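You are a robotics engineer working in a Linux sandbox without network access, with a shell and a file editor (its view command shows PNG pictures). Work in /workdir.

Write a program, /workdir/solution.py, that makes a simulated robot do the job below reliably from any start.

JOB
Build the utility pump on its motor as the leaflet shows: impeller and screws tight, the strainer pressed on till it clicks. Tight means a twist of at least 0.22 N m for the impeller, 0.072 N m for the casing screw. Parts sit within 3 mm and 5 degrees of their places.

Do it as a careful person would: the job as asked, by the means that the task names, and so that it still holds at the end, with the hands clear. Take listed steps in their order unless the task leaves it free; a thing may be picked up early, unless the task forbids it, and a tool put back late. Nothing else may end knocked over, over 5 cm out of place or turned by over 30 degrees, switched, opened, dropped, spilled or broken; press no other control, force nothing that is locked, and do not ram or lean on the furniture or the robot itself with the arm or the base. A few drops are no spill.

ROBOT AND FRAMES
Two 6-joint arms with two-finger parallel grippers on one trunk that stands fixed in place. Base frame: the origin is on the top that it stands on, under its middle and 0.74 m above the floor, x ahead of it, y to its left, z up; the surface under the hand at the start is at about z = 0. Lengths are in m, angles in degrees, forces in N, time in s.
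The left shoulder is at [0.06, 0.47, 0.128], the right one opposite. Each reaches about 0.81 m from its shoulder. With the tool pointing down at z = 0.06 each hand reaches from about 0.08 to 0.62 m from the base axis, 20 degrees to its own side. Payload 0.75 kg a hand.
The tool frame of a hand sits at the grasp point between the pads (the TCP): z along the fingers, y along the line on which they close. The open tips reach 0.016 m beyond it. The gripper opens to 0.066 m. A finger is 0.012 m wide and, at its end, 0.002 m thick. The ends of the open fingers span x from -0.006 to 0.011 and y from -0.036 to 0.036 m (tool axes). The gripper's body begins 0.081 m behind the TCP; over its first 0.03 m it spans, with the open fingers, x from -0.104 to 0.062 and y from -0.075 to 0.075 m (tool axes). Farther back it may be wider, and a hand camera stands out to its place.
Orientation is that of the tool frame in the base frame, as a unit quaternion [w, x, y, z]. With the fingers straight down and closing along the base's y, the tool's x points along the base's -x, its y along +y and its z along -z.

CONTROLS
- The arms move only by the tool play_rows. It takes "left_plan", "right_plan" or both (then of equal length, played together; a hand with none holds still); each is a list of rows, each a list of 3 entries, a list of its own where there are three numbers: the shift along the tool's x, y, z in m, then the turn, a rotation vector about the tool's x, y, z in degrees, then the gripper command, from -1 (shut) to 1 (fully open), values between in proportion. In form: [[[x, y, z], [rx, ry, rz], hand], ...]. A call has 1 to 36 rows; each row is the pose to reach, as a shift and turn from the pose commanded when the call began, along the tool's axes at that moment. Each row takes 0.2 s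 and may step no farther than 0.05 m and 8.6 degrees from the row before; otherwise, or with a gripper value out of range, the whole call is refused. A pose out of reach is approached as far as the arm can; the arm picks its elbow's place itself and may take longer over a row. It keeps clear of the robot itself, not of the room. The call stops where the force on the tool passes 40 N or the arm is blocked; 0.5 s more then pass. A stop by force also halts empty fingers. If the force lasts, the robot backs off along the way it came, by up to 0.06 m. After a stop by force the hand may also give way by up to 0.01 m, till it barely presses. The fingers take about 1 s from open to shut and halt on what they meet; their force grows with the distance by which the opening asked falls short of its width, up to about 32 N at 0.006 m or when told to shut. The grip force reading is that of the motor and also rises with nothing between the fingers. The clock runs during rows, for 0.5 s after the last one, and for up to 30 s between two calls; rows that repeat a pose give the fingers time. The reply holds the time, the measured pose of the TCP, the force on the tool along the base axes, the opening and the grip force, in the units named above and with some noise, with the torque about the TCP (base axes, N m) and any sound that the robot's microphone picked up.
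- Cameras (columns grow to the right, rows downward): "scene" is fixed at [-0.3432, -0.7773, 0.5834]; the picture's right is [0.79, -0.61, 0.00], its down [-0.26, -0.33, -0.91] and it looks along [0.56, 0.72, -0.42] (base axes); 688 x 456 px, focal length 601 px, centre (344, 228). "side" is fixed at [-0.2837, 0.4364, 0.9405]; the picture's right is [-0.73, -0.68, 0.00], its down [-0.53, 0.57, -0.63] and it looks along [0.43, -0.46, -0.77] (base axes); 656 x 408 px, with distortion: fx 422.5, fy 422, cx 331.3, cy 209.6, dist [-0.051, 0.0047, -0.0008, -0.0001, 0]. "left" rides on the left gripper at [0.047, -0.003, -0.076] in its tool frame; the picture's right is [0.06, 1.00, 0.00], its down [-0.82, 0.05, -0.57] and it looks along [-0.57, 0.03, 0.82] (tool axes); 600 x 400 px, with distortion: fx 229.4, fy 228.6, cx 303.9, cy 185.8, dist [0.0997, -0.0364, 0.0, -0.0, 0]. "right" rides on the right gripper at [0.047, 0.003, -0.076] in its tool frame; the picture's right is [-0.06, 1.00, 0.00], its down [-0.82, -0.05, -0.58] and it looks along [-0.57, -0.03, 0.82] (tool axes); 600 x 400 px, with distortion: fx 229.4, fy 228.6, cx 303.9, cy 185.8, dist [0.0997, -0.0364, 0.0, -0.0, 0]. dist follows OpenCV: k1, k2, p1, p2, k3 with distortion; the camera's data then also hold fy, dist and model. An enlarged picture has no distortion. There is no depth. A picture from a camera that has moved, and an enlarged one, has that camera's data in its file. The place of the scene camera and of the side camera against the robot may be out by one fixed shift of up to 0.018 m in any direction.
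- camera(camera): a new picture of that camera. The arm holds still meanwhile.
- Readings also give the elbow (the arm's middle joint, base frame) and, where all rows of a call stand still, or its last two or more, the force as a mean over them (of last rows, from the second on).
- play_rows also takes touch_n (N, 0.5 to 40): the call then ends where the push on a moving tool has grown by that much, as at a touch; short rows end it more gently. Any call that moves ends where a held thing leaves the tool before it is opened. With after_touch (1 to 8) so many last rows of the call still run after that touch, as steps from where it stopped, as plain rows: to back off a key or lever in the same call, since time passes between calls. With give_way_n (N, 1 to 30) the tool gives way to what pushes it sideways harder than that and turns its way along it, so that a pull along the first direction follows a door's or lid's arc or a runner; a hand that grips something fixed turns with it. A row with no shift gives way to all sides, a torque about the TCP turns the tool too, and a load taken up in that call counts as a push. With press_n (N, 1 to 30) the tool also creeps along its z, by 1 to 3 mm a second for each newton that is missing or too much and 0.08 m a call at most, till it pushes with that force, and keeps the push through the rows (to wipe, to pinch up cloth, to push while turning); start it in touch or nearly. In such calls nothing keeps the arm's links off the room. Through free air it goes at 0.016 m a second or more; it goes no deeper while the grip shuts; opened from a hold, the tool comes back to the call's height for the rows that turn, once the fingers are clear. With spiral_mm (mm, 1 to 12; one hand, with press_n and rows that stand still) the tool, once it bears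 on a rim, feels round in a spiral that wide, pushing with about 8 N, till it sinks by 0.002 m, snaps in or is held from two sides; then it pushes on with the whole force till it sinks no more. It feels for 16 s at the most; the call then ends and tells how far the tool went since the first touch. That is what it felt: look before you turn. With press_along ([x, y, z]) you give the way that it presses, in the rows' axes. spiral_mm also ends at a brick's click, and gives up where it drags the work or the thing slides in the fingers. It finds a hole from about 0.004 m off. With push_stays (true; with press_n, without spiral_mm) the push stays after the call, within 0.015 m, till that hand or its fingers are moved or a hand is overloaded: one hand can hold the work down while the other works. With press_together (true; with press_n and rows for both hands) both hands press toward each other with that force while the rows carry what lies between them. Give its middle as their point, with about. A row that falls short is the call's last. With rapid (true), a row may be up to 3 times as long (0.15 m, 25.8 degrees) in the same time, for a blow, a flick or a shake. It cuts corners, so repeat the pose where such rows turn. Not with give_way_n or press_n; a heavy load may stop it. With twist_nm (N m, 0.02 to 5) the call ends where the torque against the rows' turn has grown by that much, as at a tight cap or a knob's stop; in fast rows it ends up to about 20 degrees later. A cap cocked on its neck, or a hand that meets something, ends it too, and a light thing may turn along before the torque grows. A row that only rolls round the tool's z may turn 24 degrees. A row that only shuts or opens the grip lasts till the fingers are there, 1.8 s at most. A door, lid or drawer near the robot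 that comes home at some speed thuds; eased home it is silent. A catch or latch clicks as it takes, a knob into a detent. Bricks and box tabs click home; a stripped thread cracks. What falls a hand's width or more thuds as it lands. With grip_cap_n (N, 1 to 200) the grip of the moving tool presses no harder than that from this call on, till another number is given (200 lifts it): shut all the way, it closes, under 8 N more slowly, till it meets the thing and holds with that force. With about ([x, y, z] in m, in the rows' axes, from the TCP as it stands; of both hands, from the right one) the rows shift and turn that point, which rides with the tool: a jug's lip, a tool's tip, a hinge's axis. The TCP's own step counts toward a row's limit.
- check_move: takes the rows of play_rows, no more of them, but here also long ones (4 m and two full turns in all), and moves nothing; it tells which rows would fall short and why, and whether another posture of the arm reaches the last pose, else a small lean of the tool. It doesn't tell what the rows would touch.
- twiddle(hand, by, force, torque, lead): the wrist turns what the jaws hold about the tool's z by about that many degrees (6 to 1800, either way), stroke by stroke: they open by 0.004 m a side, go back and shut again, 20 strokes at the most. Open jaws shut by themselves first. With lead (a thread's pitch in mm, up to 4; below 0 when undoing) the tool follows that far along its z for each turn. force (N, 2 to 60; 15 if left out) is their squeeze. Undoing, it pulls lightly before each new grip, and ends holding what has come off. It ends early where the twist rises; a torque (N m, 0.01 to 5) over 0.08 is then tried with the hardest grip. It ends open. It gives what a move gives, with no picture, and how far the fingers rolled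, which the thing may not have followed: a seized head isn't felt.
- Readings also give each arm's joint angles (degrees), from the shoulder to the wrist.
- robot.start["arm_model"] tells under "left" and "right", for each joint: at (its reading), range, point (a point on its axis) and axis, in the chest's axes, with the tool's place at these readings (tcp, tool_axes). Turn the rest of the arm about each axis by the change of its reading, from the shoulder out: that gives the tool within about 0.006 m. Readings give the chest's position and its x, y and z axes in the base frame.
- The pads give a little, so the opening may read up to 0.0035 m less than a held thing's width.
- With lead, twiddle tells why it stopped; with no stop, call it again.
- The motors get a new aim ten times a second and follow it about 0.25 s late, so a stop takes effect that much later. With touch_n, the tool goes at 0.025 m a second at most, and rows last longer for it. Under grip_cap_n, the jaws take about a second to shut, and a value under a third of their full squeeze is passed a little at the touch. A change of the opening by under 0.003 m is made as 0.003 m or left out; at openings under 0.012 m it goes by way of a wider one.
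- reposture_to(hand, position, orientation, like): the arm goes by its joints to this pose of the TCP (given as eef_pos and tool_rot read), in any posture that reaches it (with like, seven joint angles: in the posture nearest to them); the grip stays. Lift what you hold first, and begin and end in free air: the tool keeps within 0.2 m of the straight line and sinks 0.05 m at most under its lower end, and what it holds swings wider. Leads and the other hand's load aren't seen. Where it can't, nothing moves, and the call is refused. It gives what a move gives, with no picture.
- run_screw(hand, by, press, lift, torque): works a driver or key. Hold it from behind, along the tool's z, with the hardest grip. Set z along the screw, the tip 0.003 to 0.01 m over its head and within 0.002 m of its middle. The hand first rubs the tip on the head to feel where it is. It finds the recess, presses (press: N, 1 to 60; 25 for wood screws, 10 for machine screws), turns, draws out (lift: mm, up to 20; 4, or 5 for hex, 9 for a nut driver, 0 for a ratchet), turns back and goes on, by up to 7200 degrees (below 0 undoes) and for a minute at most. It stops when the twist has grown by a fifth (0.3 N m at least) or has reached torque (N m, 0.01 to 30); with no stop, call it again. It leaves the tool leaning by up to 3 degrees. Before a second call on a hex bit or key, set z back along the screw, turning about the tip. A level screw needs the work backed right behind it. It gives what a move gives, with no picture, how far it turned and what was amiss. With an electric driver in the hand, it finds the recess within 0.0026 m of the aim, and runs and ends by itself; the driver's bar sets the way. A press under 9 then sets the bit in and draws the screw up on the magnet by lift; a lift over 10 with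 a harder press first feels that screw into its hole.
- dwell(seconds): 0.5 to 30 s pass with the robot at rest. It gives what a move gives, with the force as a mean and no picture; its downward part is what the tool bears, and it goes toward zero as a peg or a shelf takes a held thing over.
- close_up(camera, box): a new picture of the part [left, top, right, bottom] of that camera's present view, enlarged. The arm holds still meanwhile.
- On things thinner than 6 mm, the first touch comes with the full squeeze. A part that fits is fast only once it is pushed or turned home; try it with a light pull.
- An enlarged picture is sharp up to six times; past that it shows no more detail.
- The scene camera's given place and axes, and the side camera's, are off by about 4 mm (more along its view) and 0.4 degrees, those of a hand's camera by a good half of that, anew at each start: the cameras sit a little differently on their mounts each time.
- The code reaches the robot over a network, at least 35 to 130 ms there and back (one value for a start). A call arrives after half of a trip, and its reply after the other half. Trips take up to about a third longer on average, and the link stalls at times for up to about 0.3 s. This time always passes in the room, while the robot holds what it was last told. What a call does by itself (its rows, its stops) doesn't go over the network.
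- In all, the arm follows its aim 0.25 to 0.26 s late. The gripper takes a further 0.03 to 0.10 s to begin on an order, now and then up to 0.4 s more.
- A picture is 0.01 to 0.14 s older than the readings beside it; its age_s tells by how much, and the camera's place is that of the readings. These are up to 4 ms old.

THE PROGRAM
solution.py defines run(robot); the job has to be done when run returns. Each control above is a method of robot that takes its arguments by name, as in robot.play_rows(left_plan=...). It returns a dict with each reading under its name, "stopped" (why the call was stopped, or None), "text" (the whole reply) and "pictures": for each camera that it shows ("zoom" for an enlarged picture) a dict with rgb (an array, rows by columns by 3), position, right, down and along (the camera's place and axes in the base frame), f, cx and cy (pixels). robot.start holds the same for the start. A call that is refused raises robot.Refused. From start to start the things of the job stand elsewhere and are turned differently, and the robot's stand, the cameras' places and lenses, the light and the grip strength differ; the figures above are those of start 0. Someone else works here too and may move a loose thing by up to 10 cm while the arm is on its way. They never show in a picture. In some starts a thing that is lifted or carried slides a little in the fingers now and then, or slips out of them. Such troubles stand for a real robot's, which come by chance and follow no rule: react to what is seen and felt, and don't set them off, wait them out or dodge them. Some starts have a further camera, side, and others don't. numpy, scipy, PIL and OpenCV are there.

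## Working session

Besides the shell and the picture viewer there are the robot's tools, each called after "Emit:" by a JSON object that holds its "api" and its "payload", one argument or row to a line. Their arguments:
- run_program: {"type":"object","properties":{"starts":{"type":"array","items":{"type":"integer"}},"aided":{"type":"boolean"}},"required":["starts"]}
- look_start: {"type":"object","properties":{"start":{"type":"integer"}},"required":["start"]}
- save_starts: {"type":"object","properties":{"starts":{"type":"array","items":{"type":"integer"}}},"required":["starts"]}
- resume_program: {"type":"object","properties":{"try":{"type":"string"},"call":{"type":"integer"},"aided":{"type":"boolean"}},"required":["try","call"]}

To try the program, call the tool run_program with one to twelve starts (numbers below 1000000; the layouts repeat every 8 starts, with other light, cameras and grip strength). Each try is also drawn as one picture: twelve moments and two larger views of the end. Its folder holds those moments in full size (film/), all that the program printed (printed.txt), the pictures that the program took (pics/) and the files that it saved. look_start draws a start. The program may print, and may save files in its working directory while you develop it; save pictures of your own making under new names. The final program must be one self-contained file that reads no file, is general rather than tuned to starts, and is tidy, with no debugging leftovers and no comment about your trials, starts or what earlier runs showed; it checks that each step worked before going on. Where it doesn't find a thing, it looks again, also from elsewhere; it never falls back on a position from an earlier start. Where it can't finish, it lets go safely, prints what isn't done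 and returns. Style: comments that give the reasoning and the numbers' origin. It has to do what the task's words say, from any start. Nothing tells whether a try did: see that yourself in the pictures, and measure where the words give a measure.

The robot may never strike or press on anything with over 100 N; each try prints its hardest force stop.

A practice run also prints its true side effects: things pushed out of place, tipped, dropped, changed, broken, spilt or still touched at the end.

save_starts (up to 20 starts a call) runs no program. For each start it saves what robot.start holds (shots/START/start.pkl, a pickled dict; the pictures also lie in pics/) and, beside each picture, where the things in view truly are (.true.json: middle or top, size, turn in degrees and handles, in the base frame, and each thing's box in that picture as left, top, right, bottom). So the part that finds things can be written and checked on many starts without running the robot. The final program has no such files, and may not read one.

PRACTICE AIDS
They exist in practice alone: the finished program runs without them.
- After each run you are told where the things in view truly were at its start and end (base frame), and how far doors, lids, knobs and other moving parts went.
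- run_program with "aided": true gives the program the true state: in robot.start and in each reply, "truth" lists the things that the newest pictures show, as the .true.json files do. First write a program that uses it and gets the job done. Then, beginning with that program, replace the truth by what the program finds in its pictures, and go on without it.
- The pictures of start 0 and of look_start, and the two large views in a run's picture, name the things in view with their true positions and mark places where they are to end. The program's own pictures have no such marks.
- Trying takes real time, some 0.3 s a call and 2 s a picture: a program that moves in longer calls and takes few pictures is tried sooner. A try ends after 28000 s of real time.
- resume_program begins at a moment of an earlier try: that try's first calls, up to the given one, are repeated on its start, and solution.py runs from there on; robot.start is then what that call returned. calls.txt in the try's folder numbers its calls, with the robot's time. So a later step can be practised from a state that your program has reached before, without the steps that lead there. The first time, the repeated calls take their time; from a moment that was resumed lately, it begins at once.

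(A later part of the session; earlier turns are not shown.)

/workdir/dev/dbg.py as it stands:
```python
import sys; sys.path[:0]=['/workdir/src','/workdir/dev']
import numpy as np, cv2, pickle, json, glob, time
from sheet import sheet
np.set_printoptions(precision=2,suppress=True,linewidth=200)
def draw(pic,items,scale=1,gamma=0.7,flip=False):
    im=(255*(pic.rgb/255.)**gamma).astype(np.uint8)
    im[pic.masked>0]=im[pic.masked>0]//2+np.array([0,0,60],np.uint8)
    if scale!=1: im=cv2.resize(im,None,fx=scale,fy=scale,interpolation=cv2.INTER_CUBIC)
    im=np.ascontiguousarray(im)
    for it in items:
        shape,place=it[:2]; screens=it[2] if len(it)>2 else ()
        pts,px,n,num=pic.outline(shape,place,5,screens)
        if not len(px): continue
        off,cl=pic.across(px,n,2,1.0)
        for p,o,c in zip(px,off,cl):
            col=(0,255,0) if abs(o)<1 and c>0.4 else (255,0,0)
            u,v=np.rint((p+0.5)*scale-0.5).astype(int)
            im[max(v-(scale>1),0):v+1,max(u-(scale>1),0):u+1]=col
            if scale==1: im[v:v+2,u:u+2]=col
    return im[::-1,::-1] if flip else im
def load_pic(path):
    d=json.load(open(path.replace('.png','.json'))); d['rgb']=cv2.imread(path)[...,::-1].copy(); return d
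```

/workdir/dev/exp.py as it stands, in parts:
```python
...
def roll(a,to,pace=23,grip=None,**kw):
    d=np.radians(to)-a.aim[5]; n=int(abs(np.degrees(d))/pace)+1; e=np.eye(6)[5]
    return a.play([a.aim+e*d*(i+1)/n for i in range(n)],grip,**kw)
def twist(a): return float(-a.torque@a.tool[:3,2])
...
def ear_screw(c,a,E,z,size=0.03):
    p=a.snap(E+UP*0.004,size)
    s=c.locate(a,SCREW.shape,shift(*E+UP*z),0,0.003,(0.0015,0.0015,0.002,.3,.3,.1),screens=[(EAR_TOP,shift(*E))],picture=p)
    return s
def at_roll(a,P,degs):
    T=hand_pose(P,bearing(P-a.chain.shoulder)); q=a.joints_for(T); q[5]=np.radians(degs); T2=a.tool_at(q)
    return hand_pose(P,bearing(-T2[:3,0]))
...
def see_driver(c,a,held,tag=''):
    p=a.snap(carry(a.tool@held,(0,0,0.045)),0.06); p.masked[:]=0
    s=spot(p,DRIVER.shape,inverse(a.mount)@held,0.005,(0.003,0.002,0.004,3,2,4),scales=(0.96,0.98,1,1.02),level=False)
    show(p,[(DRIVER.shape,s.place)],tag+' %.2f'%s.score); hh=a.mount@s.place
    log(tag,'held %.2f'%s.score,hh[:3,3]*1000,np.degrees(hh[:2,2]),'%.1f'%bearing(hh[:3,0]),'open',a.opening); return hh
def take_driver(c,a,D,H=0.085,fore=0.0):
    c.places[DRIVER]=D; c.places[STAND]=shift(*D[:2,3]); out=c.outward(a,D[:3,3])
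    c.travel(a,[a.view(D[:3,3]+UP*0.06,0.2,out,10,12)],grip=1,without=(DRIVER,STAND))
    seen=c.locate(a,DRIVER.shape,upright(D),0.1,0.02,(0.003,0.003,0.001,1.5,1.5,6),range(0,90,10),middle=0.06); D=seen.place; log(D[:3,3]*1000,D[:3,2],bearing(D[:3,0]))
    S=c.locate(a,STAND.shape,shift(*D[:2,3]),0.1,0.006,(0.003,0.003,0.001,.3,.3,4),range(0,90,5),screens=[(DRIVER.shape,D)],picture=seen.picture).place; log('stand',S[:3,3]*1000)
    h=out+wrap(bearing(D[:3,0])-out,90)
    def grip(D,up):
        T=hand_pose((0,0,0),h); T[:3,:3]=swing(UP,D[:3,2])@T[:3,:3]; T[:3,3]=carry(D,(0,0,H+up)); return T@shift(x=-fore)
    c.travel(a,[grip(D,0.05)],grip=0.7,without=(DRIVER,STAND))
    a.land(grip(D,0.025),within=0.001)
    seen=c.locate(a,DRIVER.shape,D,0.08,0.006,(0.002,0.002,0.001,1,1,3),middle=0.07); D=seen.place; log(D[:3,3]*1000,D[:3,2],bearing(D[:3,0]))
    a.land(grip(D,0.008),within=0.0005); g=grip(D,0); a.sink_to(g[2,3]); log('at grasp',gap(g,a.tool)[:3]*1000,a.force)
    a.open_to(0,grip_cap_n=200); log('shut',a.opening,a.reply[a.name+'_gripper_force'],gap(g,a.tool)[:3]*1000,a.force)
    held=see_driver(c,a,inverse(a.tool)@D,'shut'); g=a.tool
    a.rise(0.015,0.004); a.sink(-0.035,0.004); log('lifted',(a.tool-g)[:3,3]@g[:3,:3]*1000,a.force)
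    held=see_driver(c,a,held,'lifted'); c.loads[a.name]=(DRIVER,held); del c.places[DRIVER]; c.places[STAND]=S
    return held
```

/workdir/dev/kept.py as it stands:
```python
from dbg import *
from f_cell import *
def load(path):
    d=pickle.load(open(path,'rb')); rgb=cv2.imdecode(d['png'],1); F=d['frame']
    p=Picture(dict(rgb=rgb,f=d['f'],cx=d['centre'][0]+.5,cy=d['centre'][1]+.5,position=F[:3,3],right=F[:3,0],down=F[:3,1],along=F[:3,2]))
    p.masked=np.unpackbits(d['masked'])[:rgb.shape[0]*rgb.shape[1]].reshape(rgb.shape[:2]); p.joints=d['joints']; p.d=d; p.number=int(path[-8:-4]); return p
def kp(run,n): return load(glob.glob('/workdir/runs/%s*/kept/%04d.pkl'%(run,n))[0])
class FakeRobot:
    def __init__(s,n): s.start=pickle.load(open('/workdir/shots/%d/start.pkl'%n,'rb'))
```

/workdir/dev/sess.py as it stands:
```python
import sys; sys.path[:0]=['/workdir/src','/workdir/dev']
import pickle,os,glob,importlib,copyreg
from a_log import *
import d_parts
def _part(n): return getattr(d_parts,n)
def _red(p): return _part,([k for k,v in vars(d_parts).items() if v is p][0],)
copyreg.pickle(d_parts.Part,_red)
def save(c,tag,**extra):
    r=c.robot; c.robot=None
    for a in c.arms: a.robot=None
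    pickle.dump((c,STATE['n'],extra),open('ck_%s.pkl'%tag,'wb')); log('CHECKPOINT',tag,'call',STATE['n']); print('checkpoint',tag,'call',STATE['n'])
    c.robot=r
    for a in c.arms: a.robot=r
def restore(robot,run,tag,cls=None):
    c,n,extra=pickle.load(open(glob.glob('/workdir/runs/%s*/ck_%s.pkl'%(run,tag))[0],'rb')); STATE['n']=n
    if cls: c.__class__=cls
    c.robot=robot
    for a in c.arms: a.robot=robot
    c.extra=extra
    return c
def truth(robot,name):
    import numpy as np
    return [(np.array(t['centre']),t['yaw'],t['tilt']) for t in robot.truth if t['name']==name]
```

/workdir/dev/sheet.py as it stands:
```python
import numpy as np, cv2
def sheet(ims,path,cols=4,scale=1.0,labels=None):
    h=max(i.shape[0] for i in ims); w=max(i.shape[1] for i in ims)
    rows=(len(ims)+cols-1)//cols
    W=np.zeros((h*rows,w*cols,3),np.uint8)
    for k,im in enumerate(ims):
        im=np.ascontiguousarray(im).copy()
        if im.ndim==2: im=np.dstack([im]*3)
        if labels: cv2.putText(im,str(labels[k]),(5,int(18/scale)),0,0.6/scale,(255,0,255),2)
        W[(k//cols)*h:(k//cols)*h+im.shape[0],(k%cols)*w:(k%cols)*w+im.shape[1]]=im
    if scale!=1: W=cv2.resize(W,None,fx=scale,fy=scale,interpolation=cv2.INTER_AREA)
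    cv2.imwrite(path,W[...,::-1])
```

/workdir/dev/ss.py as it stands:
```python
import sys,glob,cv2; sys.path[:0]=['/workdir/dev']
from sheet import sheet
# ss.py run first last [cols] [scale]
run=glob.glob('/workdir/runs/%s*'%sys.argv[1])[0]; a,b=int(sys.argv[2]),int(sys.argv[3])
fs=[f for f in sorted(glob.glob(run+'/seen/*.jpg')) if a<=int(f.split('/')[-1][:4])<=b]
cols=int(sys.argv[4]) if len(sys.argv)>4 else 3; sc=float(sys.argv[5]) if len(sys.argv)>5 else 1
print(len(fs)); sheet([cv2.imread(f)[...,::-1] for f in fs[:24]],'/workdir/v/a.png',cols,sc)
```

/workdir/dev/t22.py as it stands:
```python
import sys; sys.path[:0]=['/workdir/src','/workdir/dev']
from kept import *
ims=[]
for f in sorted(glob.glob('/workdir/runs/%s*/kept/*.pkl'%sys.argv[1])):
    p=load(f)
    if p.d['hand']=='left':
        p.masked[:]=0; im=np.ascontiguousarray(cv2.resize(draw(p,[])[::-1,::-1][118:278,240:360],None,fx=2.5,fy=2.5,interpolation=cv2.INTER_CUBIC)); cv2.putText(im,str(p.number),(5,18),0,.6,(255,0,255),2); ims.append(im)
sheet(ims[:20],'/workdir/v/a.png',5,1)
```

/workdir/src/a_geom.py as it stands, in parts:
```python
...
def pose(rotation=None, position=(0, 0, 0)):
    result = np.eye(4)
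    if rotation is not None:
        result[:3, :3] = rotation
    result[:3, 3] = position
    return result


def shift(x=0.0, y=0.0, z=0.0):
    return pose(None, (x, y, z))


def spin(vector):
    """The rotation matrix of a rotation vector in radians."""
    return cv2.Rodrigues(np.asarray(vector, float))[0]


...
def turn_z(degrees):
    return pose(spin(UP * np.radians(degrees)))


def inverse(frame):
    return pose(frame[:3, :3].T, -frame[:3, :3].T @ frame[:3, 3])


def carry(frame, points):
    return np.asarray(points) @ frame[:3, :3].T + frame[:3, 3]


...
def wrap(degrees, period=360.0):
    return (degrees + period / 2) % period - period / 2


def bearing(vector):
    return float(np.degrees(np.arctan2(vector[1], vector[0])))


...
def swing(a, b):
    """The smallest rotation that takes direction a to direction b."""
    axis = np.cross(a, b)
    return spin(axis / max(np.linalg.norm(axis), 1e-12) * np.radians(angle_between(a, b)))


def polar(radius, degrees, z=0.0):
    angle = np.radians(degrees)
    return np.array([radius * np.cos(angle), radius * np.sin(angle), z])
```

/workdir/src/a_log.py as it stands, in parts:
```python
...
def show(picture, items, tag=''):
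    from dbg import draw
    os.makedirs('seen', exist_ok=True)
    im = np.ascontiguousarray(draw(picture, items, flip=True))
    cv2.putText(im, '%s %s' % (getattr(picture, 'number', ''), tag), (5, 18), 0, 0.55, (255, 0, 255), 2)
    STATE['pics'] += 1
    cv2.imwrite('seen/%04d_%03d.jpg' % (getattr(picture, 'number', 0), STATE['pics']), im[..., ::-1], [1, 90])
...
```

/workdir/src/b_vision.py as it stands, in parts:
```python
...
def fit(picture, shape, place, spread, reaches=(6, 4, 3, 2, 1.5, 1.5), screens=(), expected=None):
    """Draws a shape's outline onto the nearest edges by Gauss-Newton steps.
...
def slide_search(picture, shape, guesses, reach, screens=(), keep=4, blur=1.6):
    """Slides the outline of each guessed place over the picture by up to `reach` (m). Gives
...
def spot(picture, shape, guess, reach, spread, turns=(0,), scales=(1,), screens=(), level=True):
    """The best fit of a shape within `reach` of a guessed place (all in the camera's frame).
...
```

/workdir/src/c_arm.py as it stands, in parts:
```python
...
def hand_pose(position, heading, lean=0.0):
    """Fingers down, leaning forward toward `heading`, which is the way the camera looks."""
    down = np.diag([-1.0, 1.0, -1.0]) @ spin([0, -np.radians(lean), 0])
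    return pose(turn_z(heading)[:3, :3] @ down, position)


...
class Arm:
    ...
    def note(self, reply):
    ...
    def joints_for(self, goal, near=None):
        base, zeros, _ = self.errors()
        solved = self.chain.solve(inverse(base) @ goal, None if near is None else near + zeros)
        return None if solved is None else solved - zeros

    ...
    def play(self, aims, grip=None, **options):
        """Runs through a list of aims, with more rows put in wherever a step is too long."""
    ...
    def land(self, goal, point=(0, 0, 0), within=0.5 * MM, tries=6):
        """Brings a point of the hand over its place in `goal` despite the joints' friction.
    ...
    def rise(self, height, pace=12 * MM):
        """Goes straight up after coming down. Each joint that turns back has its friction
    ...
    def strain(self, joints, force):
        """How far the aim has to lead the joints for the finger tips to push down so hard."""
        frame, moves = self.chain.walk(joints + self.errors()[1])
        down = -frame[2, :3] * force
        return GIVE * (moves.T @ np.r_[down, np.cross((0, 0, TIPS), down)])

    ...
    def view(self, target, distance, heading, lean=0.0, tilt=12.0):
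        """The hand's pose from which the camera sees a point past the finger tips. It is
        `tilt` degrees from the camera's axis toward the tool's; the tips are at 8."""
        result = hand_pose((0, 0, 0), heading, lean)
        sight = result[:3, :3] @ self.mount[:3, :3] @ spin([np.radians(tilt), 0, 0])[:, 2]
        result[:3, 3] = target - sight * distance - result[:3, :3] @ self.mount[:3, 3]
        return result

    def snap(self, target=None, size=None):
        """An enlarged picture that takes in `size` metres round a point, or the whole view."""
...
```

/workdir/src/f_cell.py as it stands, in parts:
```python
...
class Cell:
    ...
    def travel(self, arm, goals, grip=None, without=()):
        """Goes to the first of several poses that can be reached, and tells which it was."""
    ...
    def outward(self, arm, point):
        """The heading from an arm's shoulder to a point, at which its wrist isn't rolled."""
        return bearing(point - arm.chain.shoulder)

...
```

View /workdir/v/a.png

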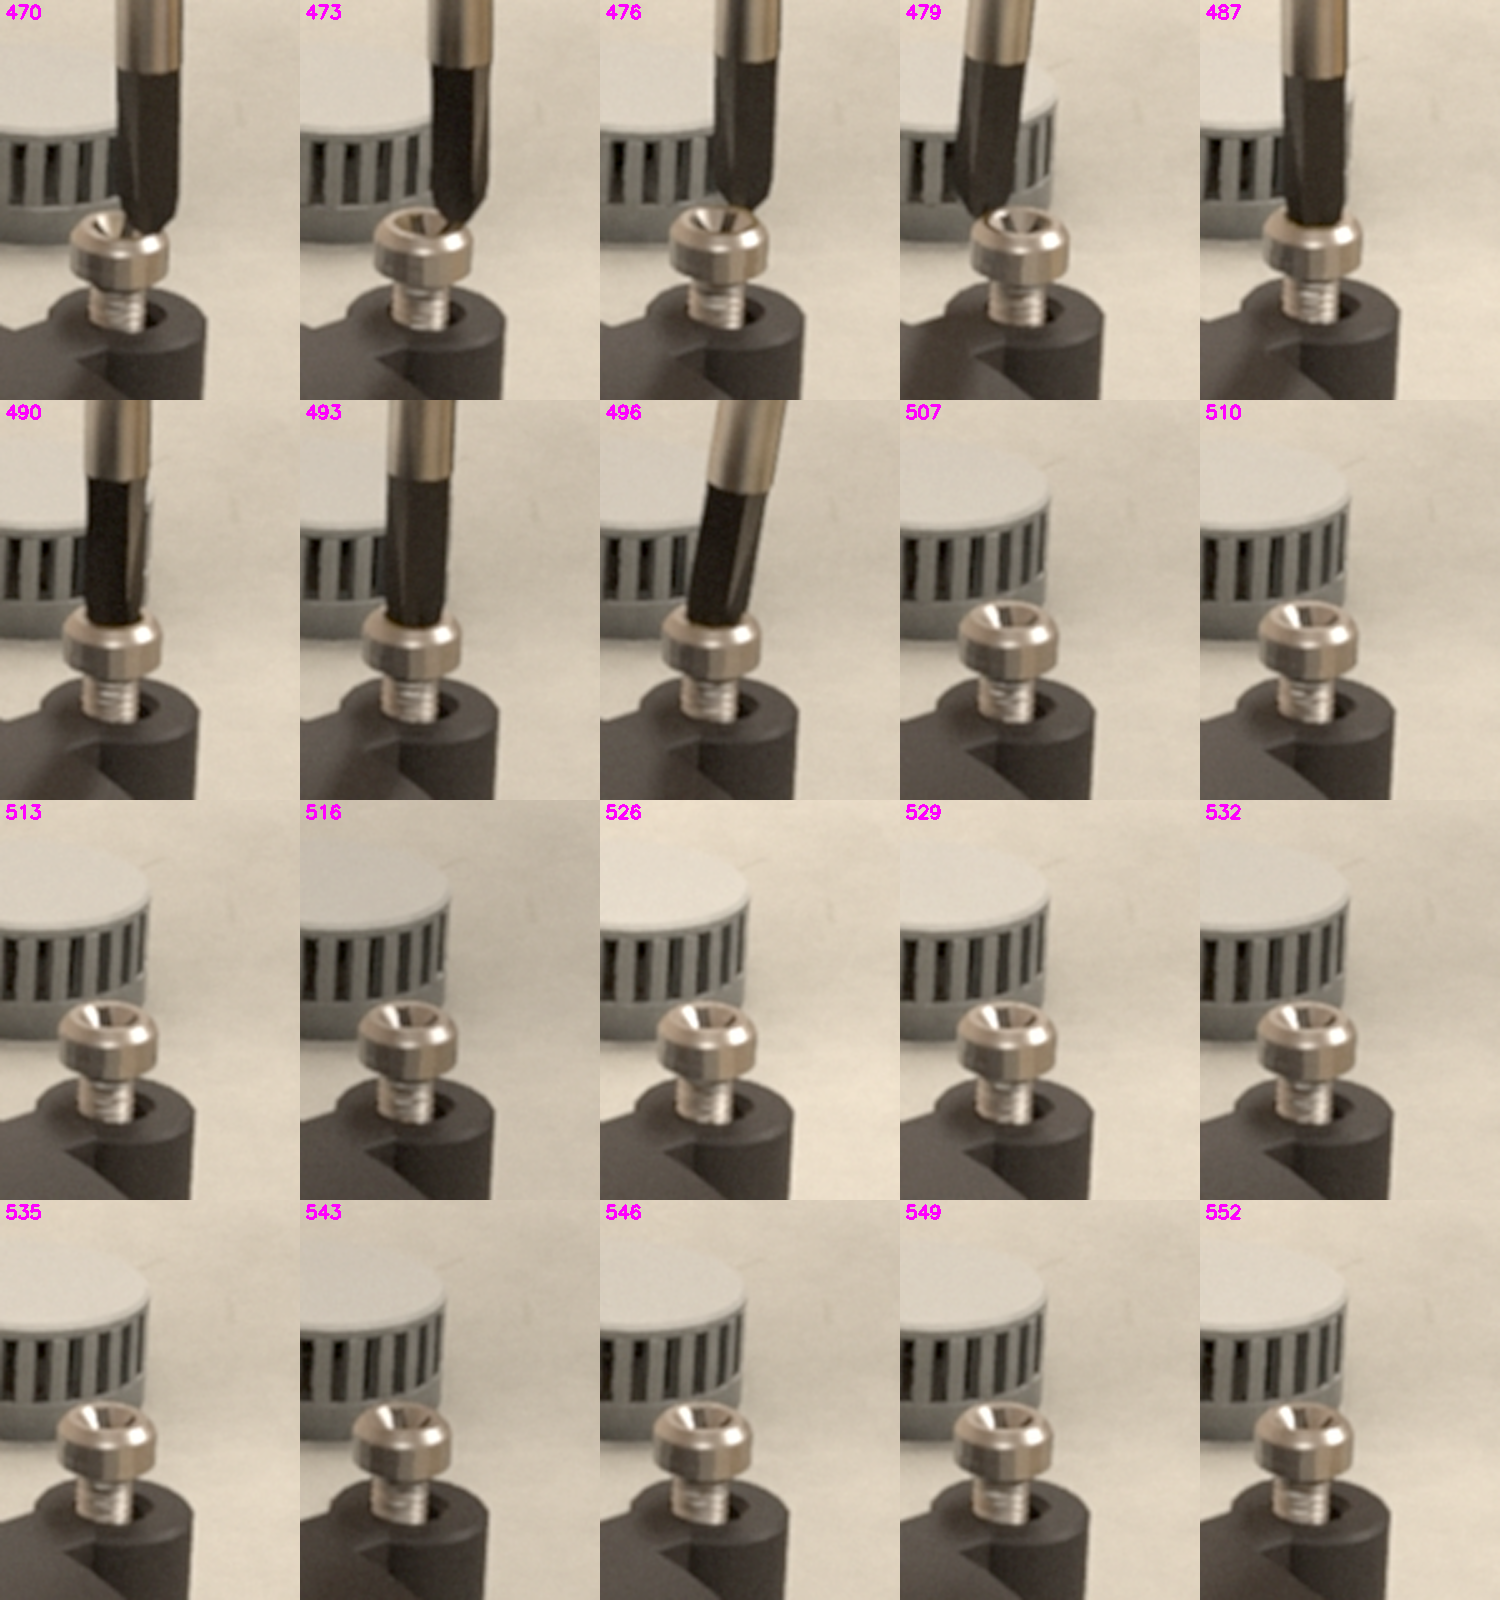

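```bash
cd /workdir; cat > dev/t23.py <<'EOF'
import sys; sys.path[:0]=['/workdir/src','/workdir/dev']
from kept import *
from exp import *
ims=[]
for run,n,h in (('040',454,(-1.3,-1,82.9)),('040',462,(-1.3,-1,82.9)),('040',467,(1.2,-.4,81.6)),('041',484,(3.8,-.3,81))):
    p=kp(run,n); p.masked[:]=0; M=p.d['mount']; held=pose(np.diag([1.,-1,-1]),np.array(h)*MM)@turn_z(90)
    s=fit(p,DRIVER.shape,inverse(M)@held,(0.003,0.002,0.004,3,2,4),(14,10,7,5,3,2,1.5,1.5)); hh=M@s.place; print(s.score,hh[:3,3]*1000,np.degrees(hh[:2,2]))
    ims.append(draw(p,[(DRIVER.shape,s.place)],1.4,flip=True))
sheet(ims,'/workdir/v/a.png',2,1)
EOF
python3 dev/t23.py; sed -n 1,40p dev/geo.py
```

```text
0.43291983275305257 [-1.34 -1.09 82.9 ] [1.16 0.71]
0.47449360281900466 [ 1.13 -0.4  81.94] [-0.93  0.19]
0.45072004695334444 [ 1.14 -0.39 81.79] [-0.88  0.2 ]
0.1882522796783711 [ 5.05  0.1  80.79] [-0.36 -0.26]
from dbg import *
from b_vision import *
from scipy.optimize import least_squares
def bundle(make,par,views,free,reaches=(5,4,3,2,1.5),prior=None,spread=(0.02,0.02,0.02,8,8,20)):
    """views: list of [picture, place, screens]; alternately refit poses and parameters (joint GN)."""
    par=dict(par)
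    for reach in reaches:
        sh=make(par); blocks=[]
        for v in views:
            pic,place=v[0],v[1]
            eye=inverse(place)[:3,3]; sp=3*np.linalg.norm(place[:3,3])/pic.f
            pts,px,n,num=pic.outline(sh,place,3,v[2] if len(v)>2 else ())
            if len(pts)<8: blocks.append(None); continue
            off,cl=pic.across(px,n,reach,1.0)
            # derivative of each point wrt parameters: same edge number, same angle/fraction
            dP=[]
            for k in free:
                p2=dict(par); p2[k]+=0.01; s2=make(p2)
                d=np.zeros_like(pts); nc=len(sh.circles); nl=len(sh.lines)
                for e in np.unique(num):
                    m=num==e
                    if e<nc:
                        a,b=sh.circles[e],s2.circles[e]; u=(pts[m]-a[:3])/a[3]; d[m]=b[:3]-a[:3]+u*(b[3]-a[3])
                    elif e<nc+nl:
                        a,b=sh.lines[e-nc],s2.lines[e-nc]; f=((pts[m]-a[0])@(a[1]-a[0])/np.sum((a[1]-a[0])**2))[:,None]; d[m]=(b[0]-a[0])*(1-f)+(b[1]-a[1])*f
                    else:
                        a,b=sh.sides[(e-nc-nl)//2],s2.sides[(e-nc-nl)//2]; u=(pts[m,:2]-a[:2])/a[2]; d[m,:2]=b[:2]-a[:2]+u*(b[2]-a[2])
                dP.append(d/0.01)
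            here=carry(place,pts)
            push=np.c_[n,-np.sum(n*here[:,:2],1)/here[:,2]]*(pic.f/here[:,2:])@place[:3,:3]
            A=np.c_[push,np.cross(pts,push)]; B=np.stack([np.sum(push*d,1) for d in dP],1) if free else np.zeros((len(pts),0))
            blocks.append((A,B,off,cl))
        N=6*len(views)+len(free); x=np.zeros(N); F=6*len(views)
        for it in range(4):
            H=np.zeros((N,N)); g=np.zeros(N)
            H[np.arange(F),np.arange(F)]+=np.tile(1/np.r_[spread[:3],np.radians(spread[3:])]**2,len(views)); H[np.arange(F,N),np.arange(F,N)]+=1/1.0**2
            for i,b in enumerate(blocks):
                if b is None: continue
                A,B,off,cl=b; idx=np.r_[6*i:6*i+6,F:N]; J=np.c_[A,B]; r=off-J@x[idx]
                w=cl*np.maximum(0,1-(r/reach)**2)**2
```

View /workdir/v/a.png

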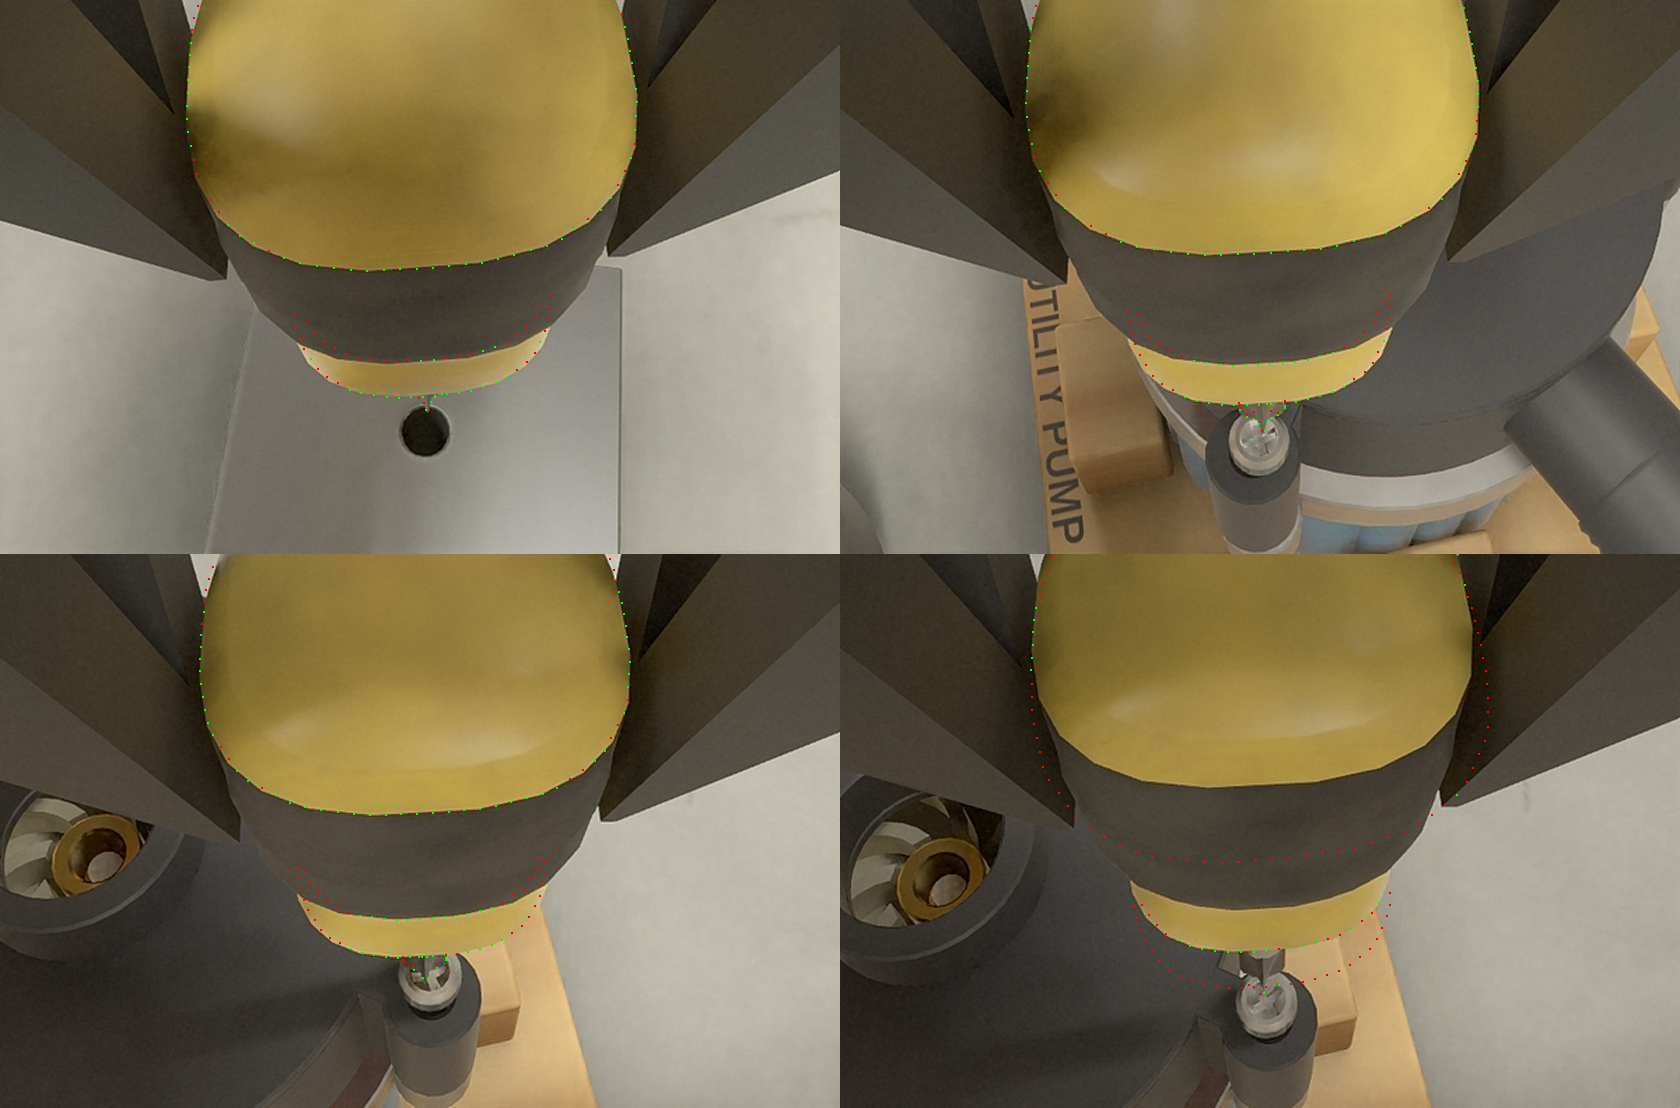

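```bash
cd /workdir; python3 - <<'EOF'
s=open('dev/exp.py').read()
old=s[s.index("    s=spot(p,DRIVER.shape,inverse(a.mount)@held"):s.index("    show(p,[(DRIVER.shape,s.place)],tag")]
new='''    gs=[inverse(a.mount)@shift(z=z)@pose(spin([0,np.radians(t),0]))@held for t in np.arange(-6,6.1,1.5) for z in (-0.006,-0.003,0,0.003)]
    s=Fit(gs[0],0,0)
    for _,pl,ray in slide_search(p,DRIVER.shape,gs,0.004,(),6,2.0):
        f=fit(p,DRIVER.shape,pose(pl[:3,:3],ray*pl[2,3]),(0.003,0.002,0.004,3,2,4),(10,7,5,3,2,1.5,1.5))
        if f.score>s.score: s=f
'''
s=s.replace(old,new).replace("h=out+wrap(bearing(D[:3,0])-out,90)\n    def grip(D,up):\n        T=hand_pose((0,0,0),h); T[:3,:3]=swing(UP,D[:3,2])@T[:3,:3]; T[:3,3]=carry(D,(0,0,H+up)); return T@","h=out+wrap(bearing(D[:3,0])-out,90)-90\n    def grip(D,up):\n        T=hand_pose((0,0,0),h); T[:3,:3]=swing(UP,D[:3,2])@T[:3,:3]; T[:3,3]=carry(D,(0,0,H+up)); return T@")
open('dev/exp.py','w').write(s)
EOF
cat > solution.py <<'EOF'
import sys; sys.path[:0]=['/workdir/src','/workdir/dev']
from exp import *
def run(robot):
    robot=Spy(robot); c=restore(robot,'029','inall'); L,R=c.arms; a=R
    for x in c.arms: x.note(robot.start)
    held=take_driver(c,a,shift(0.046,-0.286,0.005),0.083,0.0)
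    E=np.array([135.6,-18.41,139.34])*MM; out=c.outward(a,E); top=0.0103
    def above(z,r=0,lean=0):
        T=at_roll(a,E+UP*0.08,r); T[:3,:3]=spin(np.cross(polar(1,out),UP)*np.radians(lean))@T[:3,:3]; T[:3,3]=E+UP*z-T[:3,:3]@held[:3,3]; return T
    def where(tag,look=True):
        if look: p=L.snap(E+UP*0.01,0.02)
        tip=carry(a.tool,held[:3,3]); log(tag,(tip-E)*1000,a.force,'twist %.2f'%twist(a),'roll %.1f'%np.degrees(a.joints[5]),a.opening,[(round(p[2]*1000),y,t) for p,y,t in truth(robot,'casing screw') if p[1]<0])
    c.travel(a,[above(0.06,-90)])
    c.travel(L,[L.view(E+UP*0.01,d,c.outward(L,E),l,17) for d in (0.33,0.31) for l in (50,45,40)],grip=1)
    a.land(above(0.035,-90),held[:3,3],0.0015); held=see_driver(c,a,held)
    s=ear_screw(c,a,E,0.0062,0.04); E=s.place[:3,3]-UP*0.0062; log('E',E*1000)
    save(c,'over2',held=held,E=E)
    for k,(lean,force) in enumerate(((0,12),(0,16))):
        log('=== lean',lean,force)
        a.go(above(top+0.015,-90,lean)); a.land(above(top+0.012,-90,lean),held[:3,3],0.001); held=see_driver(c,a,held); a.land(above(top+0.003,-90,lean),held[:3,3],0.0005); where('over',False)
        q=a.joints_for(above(top-0.003,-90,lean)); goal=q+a.lead+a.strain(q,force)
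        a.play([a.aim+(goal-a.aim)*min(1,(i+1)/4) for i in range(6)]); where('pressed')
        for r in (-75,-60,-45,-30,-15,0,30,60,90):
            roll(a,r,6); a.play([a.aim]); where('rolled')
            if a.opening<0.032: return
        held=see_driver(c,a,held)
        a.rise(0.012+force*0.001); where('risen',False)
EOF
```

```text
(no output)
```

Emit:
{"api": "resume_program", "payload": {
  "try": "029_start15",
  "call": 437,
  "aided": true
}}

```text
start 15: the program ran to its end; ended at 595 s after 35 calls; force stops 0; side effects: up driver is still touched; picture: runs/042_start15/film.png
truly, at the start (base frame, m): seal seat middle [0.036, 0.229, 0.005], turned -107.0 degrees; shaft seal middle [-0.038, 0.166, 0.006], turned -94.0 degrees; casing gasket middle [0.231, 0.377, 0.016], turned -128.0 degrees; volute casing middle [0.281, -0.207, 0.025], turned -89.0 degrees; impeller middle [0.257, 0.225, 0.006], turned -76.0 degrees; casing screw middle [0.017, -0.115, 0.029], turned -76.0 degrees; casing screw middle [0.037, -0.193, 0.029], turned -76.0 degrees; inlet strainer middle [0.228, -0.396, 0.012], turned -61.0 degrees; leaflet middle [0.476, 0.14, 0.133], turned -79.0 degrees; gasket rest middle [0.231, 0.377, 0.007], turned -128.0 degrees; stubby screwdriver middle [0.05, -0.284, 0.054], turned 83.0 degrees; driver holder middle [0.052, -0.287, 0.018], turned -87.0 degrees
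truly, at the end (base frame, m): casing gasket middle [0.176, 0.03, 0.102], turned -165.0 degrees; volute casing middle [0.184, 0.018, 0.129], turned -91.0 degrees; impeller middle [0.176, 0.03, 0.127], turned 148.0 degrees; casing screw middle [0.236, 0.03, 0.124], turned -109.0 degrees; casing screw middle [0.142, -0.019, 0.124], turned -83.0 degrees; inlet strainer middle [0.228, -0.396, 0.012], turned -61.0 degrees; stubby screwdriver middle [0.152, -0.026, 0.191], turned -118.0 degrees; screw holder middle [0.027, -0.154, 0.012], turned -76.0 degrees; gasket rest middle [0.231, 0.377, 0.007], turned -128.0 degrees; driver holder middle [0.052, -0.288, 0.018], turned -87.0 degrees; leaflet middle [0.476, 0.14, 0.133], turned -79.0 degrees
checkpoint over2 call 462
```

```bash
cd /workdir; grep -v calibration runs/042_start15/log.txt | grep -v "  locate" | cut -c1-200; python3 dev/t22.py 042; cp v/a.png v/b.png; python3 dev/ss.py 042 449 480 3 0.8; tail -3 runs/042_start15/moves.txt
```

```text
[440 552s] [  47.81 -285.62    5.46] [-0.03 -0.01  1.  ] 12.939675530828742
[440 552s] stand [  47.69 -285.04   -1.18]
[443 558s]   land [0.12 1.02 6.85] 1.87 [ 0.05 -1.65 -0.25  1.19 -0.22  0.4 ]
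[444 560s]   land [ 0.23 -0.01 -0.53] 0.35 [ 0.5   0.09  0.01  0.82 -0.39  0.68]
[445 560s] [  48.48 -285.91    0.09] [-0.03 -0.    1.  ] 13.311172893053552
[446 562s]   land [ 0.54 -0.64 -0.84] 0.63 [ 0.5   0.09  0.01  0.82 -0.39  0.68]
[447 564s]   land [-0.46 -0.23 -0.23] 0.03 [ 0.43  0.13 -0.13  0.98 -0.29  0.18]
[449 566s] at grasp [ 0.3  -0.36  0.79] [1.3 2.5 3.2]
[450 567s] shut 0.0299 33.5 [ 0.39 -1.06  1.56] [0.79 1.87 4.53]
[451 567s] shut held 0.36 [-0.78  2.56 79.37] [ 1.1  -2.34] 178.9 open 0.0299
[453 571s] lifted [ -0.69  -3.05 -50.47] [ 0.6 -0.1 -6.1]
[454 571s] lifted held 0.43 [-7.91  2.42 79.25] [ 4.83 -2.19] 178.9 open 0.0299
[459 582s]   land [ -2.34   3.3  -14.06] 1.74 [ 0.43  0.13 -0.13  0.98 -0.29  0.18]
[460 584s]   land [-0.45 -0.53  0.19] 0.16 [ 0.13 -1.87  0.26  0.87 -0.28  0.55]
[461 584s]  held 0.42 [-15.01   2.33  78.34] [ 9.19 -2.11] 179.4 open 0.0299
[462 584s] E [134.97 -18.01 139.  ]
[462 584s] CHECKPOINT over2 call 462
[462 584s] === lean 0 12
[464 587s]   land [-0.13 -0.18  0.01] 0.16 [ 0.13 -1.87  0.26  0.87 -0.28  0.55]
[465 587s]  held 0.45 [-12.76   2.69  78.58] [ 7.82 -2.35] 179.0 open 0.0299
[466 590s]   land [ 0.26 -1.07  0.16] 0.35 [ 0.13 -1.87  0.26  0.87 -0.28  0.55]
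[467 591s]   land [ 0.27 -0.04 -0.8 ] 0.19 [ 0.09 -1.92  0.37  1.   -0.5   0.5 ]
[467 591s] over [ 0.27 -0.04 12.5 ] [ 5.  17.4  5.6] twist 0.13 roll -91.5 0.0299 [(124, -83.0, 0)]
[469 593s] pressed [-0.23 -2.59  1.66] [2.4  8.04 3.77] twist 0.07 roll -91.4 0.0299 [(124, -83.0, 0)]
[472 595s] rolled [-0.65 -0.07 -0.17] [ 0.5  -3.74 -3.39] twist 0.18 roll -75.3 0.0299 [(124, -83.0, 0)]
5
468 right 6 79.145 20.438 61.835 -0.165 96.358 -91.074 79.036 21.422 61.769 -1.181 96.564 -91.387 0.0299 2.4 8.04 3.77 -0.14 -0.05 0.07
470 right 3 79.145 20.438 61.835 -0.165 96.358 -75.000 79.100 21.398 62.154 -1.197 96.492 -75.310 0.0299 -0.1 -3.9 -3.4 0.16 0.02 0.13
471 right 1 79.145 20.438 61.835 -0.165 96.358 -75.000 79.114 21.417 62.124 -1.197 96.503 -75.296 0.0299 0.5 -3.74 -3.39 0.15 0.05 0.18
```

View /workdir/v/b.png

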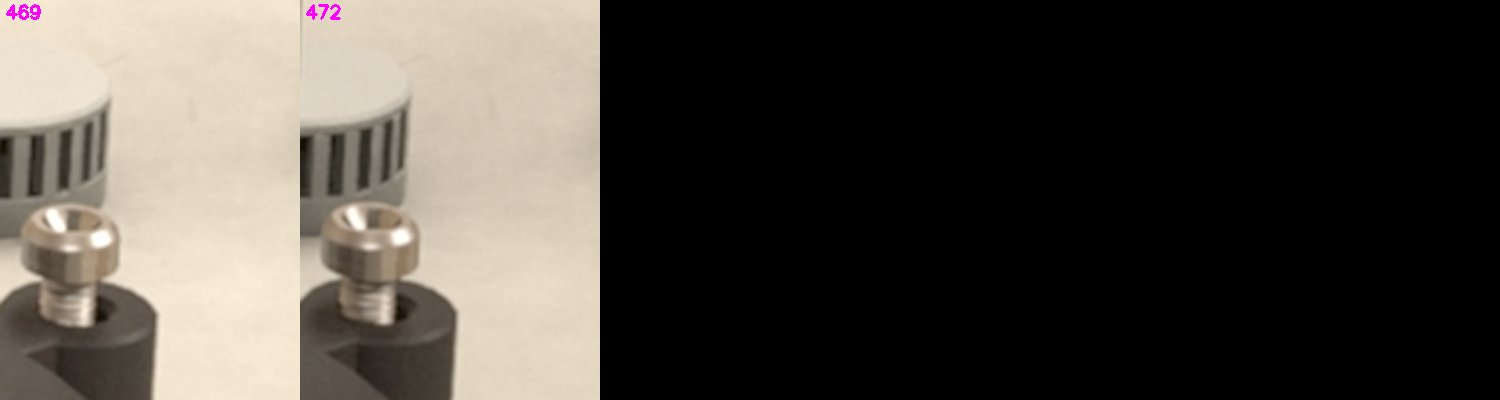

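View /workdir/v/a.png

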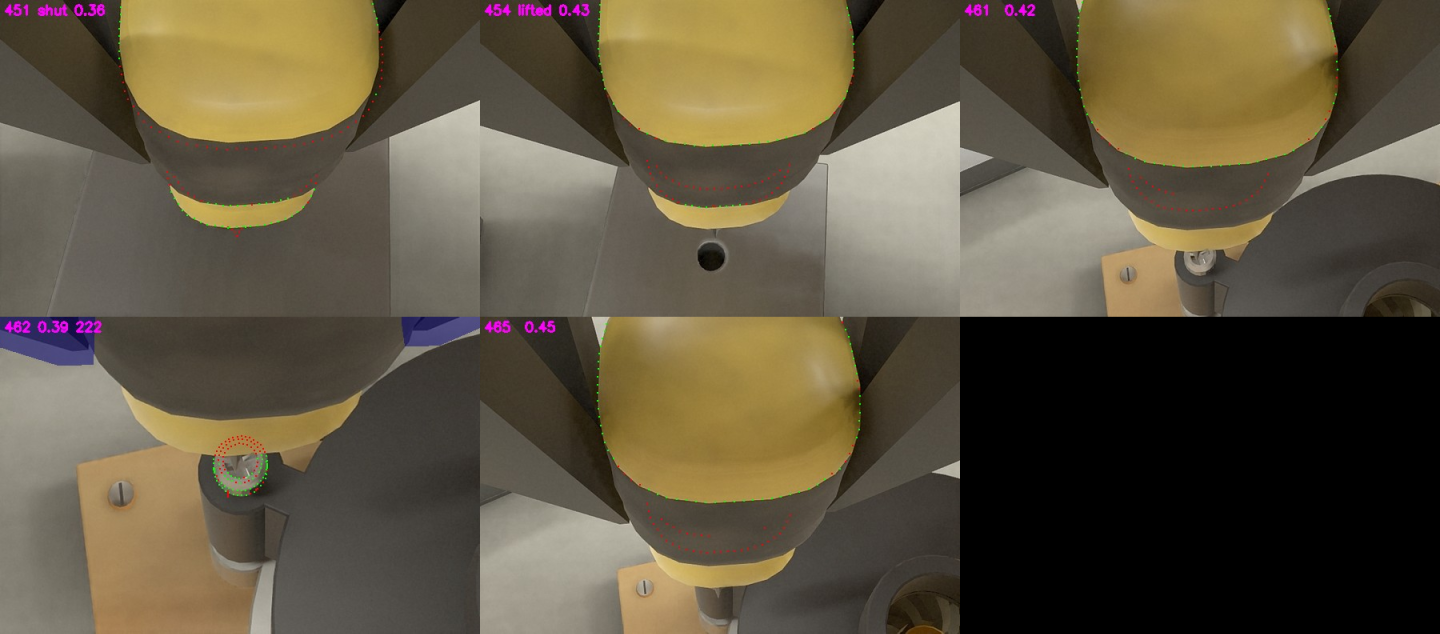

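```bash
cd /workdir; sed -n 40,81p dev/geo.py | cut -c1-220; cat > dev/t24.py <<'EOF'
import sys; sys.path[:0]=['/workdir/src','/workdir/dev']
from kept import *
ims=[]
for run,n in (('033',464),('041',484)):
    p=kp(run,n); p.masked[:]=0; im=draw(p,[])[::-1,::-1]; ims.append(cv2.resize(im[:,150:450],None,fx=2.6,fy=2.6,interpolation=cv2.INTER_CUBIC)); print(p.f,p.frame[:3,2],p.frame[:3,3])
sheet(ims,'/workdir/v/a.png',2,1)
EOF
python3 dev/t24.py
```

```text
                w=cl*np.maximum(0,1-(r/reach)**2)**2
                H[np.ix_(idx,idx)]+=J.T@(J*w[:,None]); g[idx]+=J.T@(w*off)
            x=np.linalg.solve(H,g)
        for i,v in enumerate(views): v[1]=nudge(v[1],x[6*i:6*i+6])
        for j,k in enumerate(free): par[k]+=x[F+j]
    sd=np.sqrt(np.diag(np.linalg.inv(H))[F:])
    print(' '.join(f'{k}={par[k]:.2f}({s:.2f})' for k,s in zip(free,sd)))
    return par
def dark_mask(pic):
    m=(cv2.blur(pic.rgb,(5,5)).max(2)<48).astype(np.uint8)
    n,lab,st,_=cv2.connectedComponentsWithStats(m)
    keep=np.zeros(n,bool); keep[lab[-1,:]]=True; keep[lab[:,0]]=True; keep[lab[:,-1]]=True; keep[0]=False
    pic.masked=cv2.dilate(keep[lab].astype(np.uint8),np.ones((9,9)))
def motor(p):
    E=[polar(p['Re'],a)[:2] for a in (0,p['A1'],-p['A2'])]
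    return Shape(tubes=[(0,0,0,p['Rf'],-p['Hf'],0),(0,0,p['Ri'],p['Rs'],0,p['Hs']-3),(0,0,p['Ri'],p['Rt'],0,p['Hs']),(0,0,0,p['rs'],0,p['Hsh']),(0,0,p['c1'],p['c2'],0,p['Hc'])]+[(*e,0,p['re'],-p['He'],p['ze']) for e in E
      circles=[(0,0,0,p['Rf']),(0,0,p['Hs'],p['Ri']),(0,0,p['Hs'],p['Rt']),(0,0,-p['Hf'],p['Rf']),(0,0,p['Hsh'],p['rt']),(0,0,p['Hc'],p['c2']),(0,0,p['Hc'],p['c1'])]+[(*e,p['ze'],p['re']) for e in E]+[(*e,p['ze']-p['dh']
      sides=[(0,0,p['rs'],1,p['Hsh']-7),(0,0,p['Rf'],-p['Hf'],0)]+[(*e,p['re'],-p['He'],p['ze']) for e in E])
def find(pic,sh,g,yaws=(-4,0,4),scales=(0.92,0.95,0.975,1,1.025,1.05,1.08),reach=0.03,spread=(0.01,0.01,0.01,5,5,8),keep=6,blur=2.5):
    gs=[]
    for yaw in yaws:
      for s in scales:
        h=g@turn_z(yaw); h[:3,3]*=s; gs.append(h)
    best=None
    for _,c,ray in slide_search(pic,sh,gs,reach,blur=blur,keep=keep):
        c=pose(c[:3,:3],unit(ray)*np.linalg.norm(c[:3,3]))
        f=fit(pic,sh,c,spread,(12,10,8,6,4,3,2,1.5,1.5))
        if best is None or f.score>best.score: best=f
    return best
def ring(p):
    return Shape(tubes=[(0,0,p['ri'],p['ro'],0,p['h']-p['dz']),(0,0,p['rc'],p['rt'],0,p['h'])],circles=[(0,0,p['h'],p['rt']),(0,0,p['h'],p['rc']),(0,0,p['h']-p['dz'],p['ri']),(0,0,p['zb'],p['ro'])],sides=[(0,0,p['ro'],1,
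def gasket(p):
    return Shape(tubes=[(0,0,p['ri'],p['ro'],0,p['h'])],circles=[(0,0,z,r) for z in (0,p['h']) for r in (p['ri'],p['ro'])])
def impeller(p):
    return Shape(tubes=[(0,0,0,p['R'],0,p['t']),(0,0,p['ri'],p['rh'],0,p['h'])],circles=[(0,0,0,p['R']),(0,0,p['t'],p['R']),(0,0,p['h']-0.5,p['rh']),(0,0,p['h']-0.5,p['ri'])])
def strainer(p):
    return Shape(tubes=[(0,0,0,p['R'],0,p['z1']),(0,0,0,p['rt'],0,p['h'])],circles=[(0,0,0,p['R']),(0,0,p['h'],p['rt']),(0,0,p['z1'],p['R']),(0,0,p['z2'],p['R'])],sides=[(0,0,p['R'],0,p['z1'])])
def casing(p):
    E=[polar(p['Re'],a)[:2] for a in (0,125,-125)]
    return Shape(tubes=[(0,0,0,p['R'],0,p['H']),(0,0,p['ni'],p['no'],p['H'],p['Hn'])]+[(*e,0,p['re'],0,p['He']) for e in E],
      circles=[(0,0,p['H']-0.3,p['R']),(0,0,0,p['R']),(0,0,p['Hn'],p['ni']),(0,0,p['Hn'],p['no']),(0,0,p['H']+0.1,p['no'])]+[(*e,p['He'],p['re']) for e in E]+[(*e,p['He']+0.01,p['rh']) for e in E]+[(*e,0,p['re']) for e i
      sides=[(0,0,p['R'],0,p['H']),(0,0,p['no'],p['H'],p['Hn'])]+[(*e,p['re'],0,p['He']) for e in E])
739.9 [-0.96 -0.02 -0.29] [ 0.23 -0.28  0.16]
809.4 [ 0.56 -0.12 -0.82] [ 0.09 -0.01  0.32]
```

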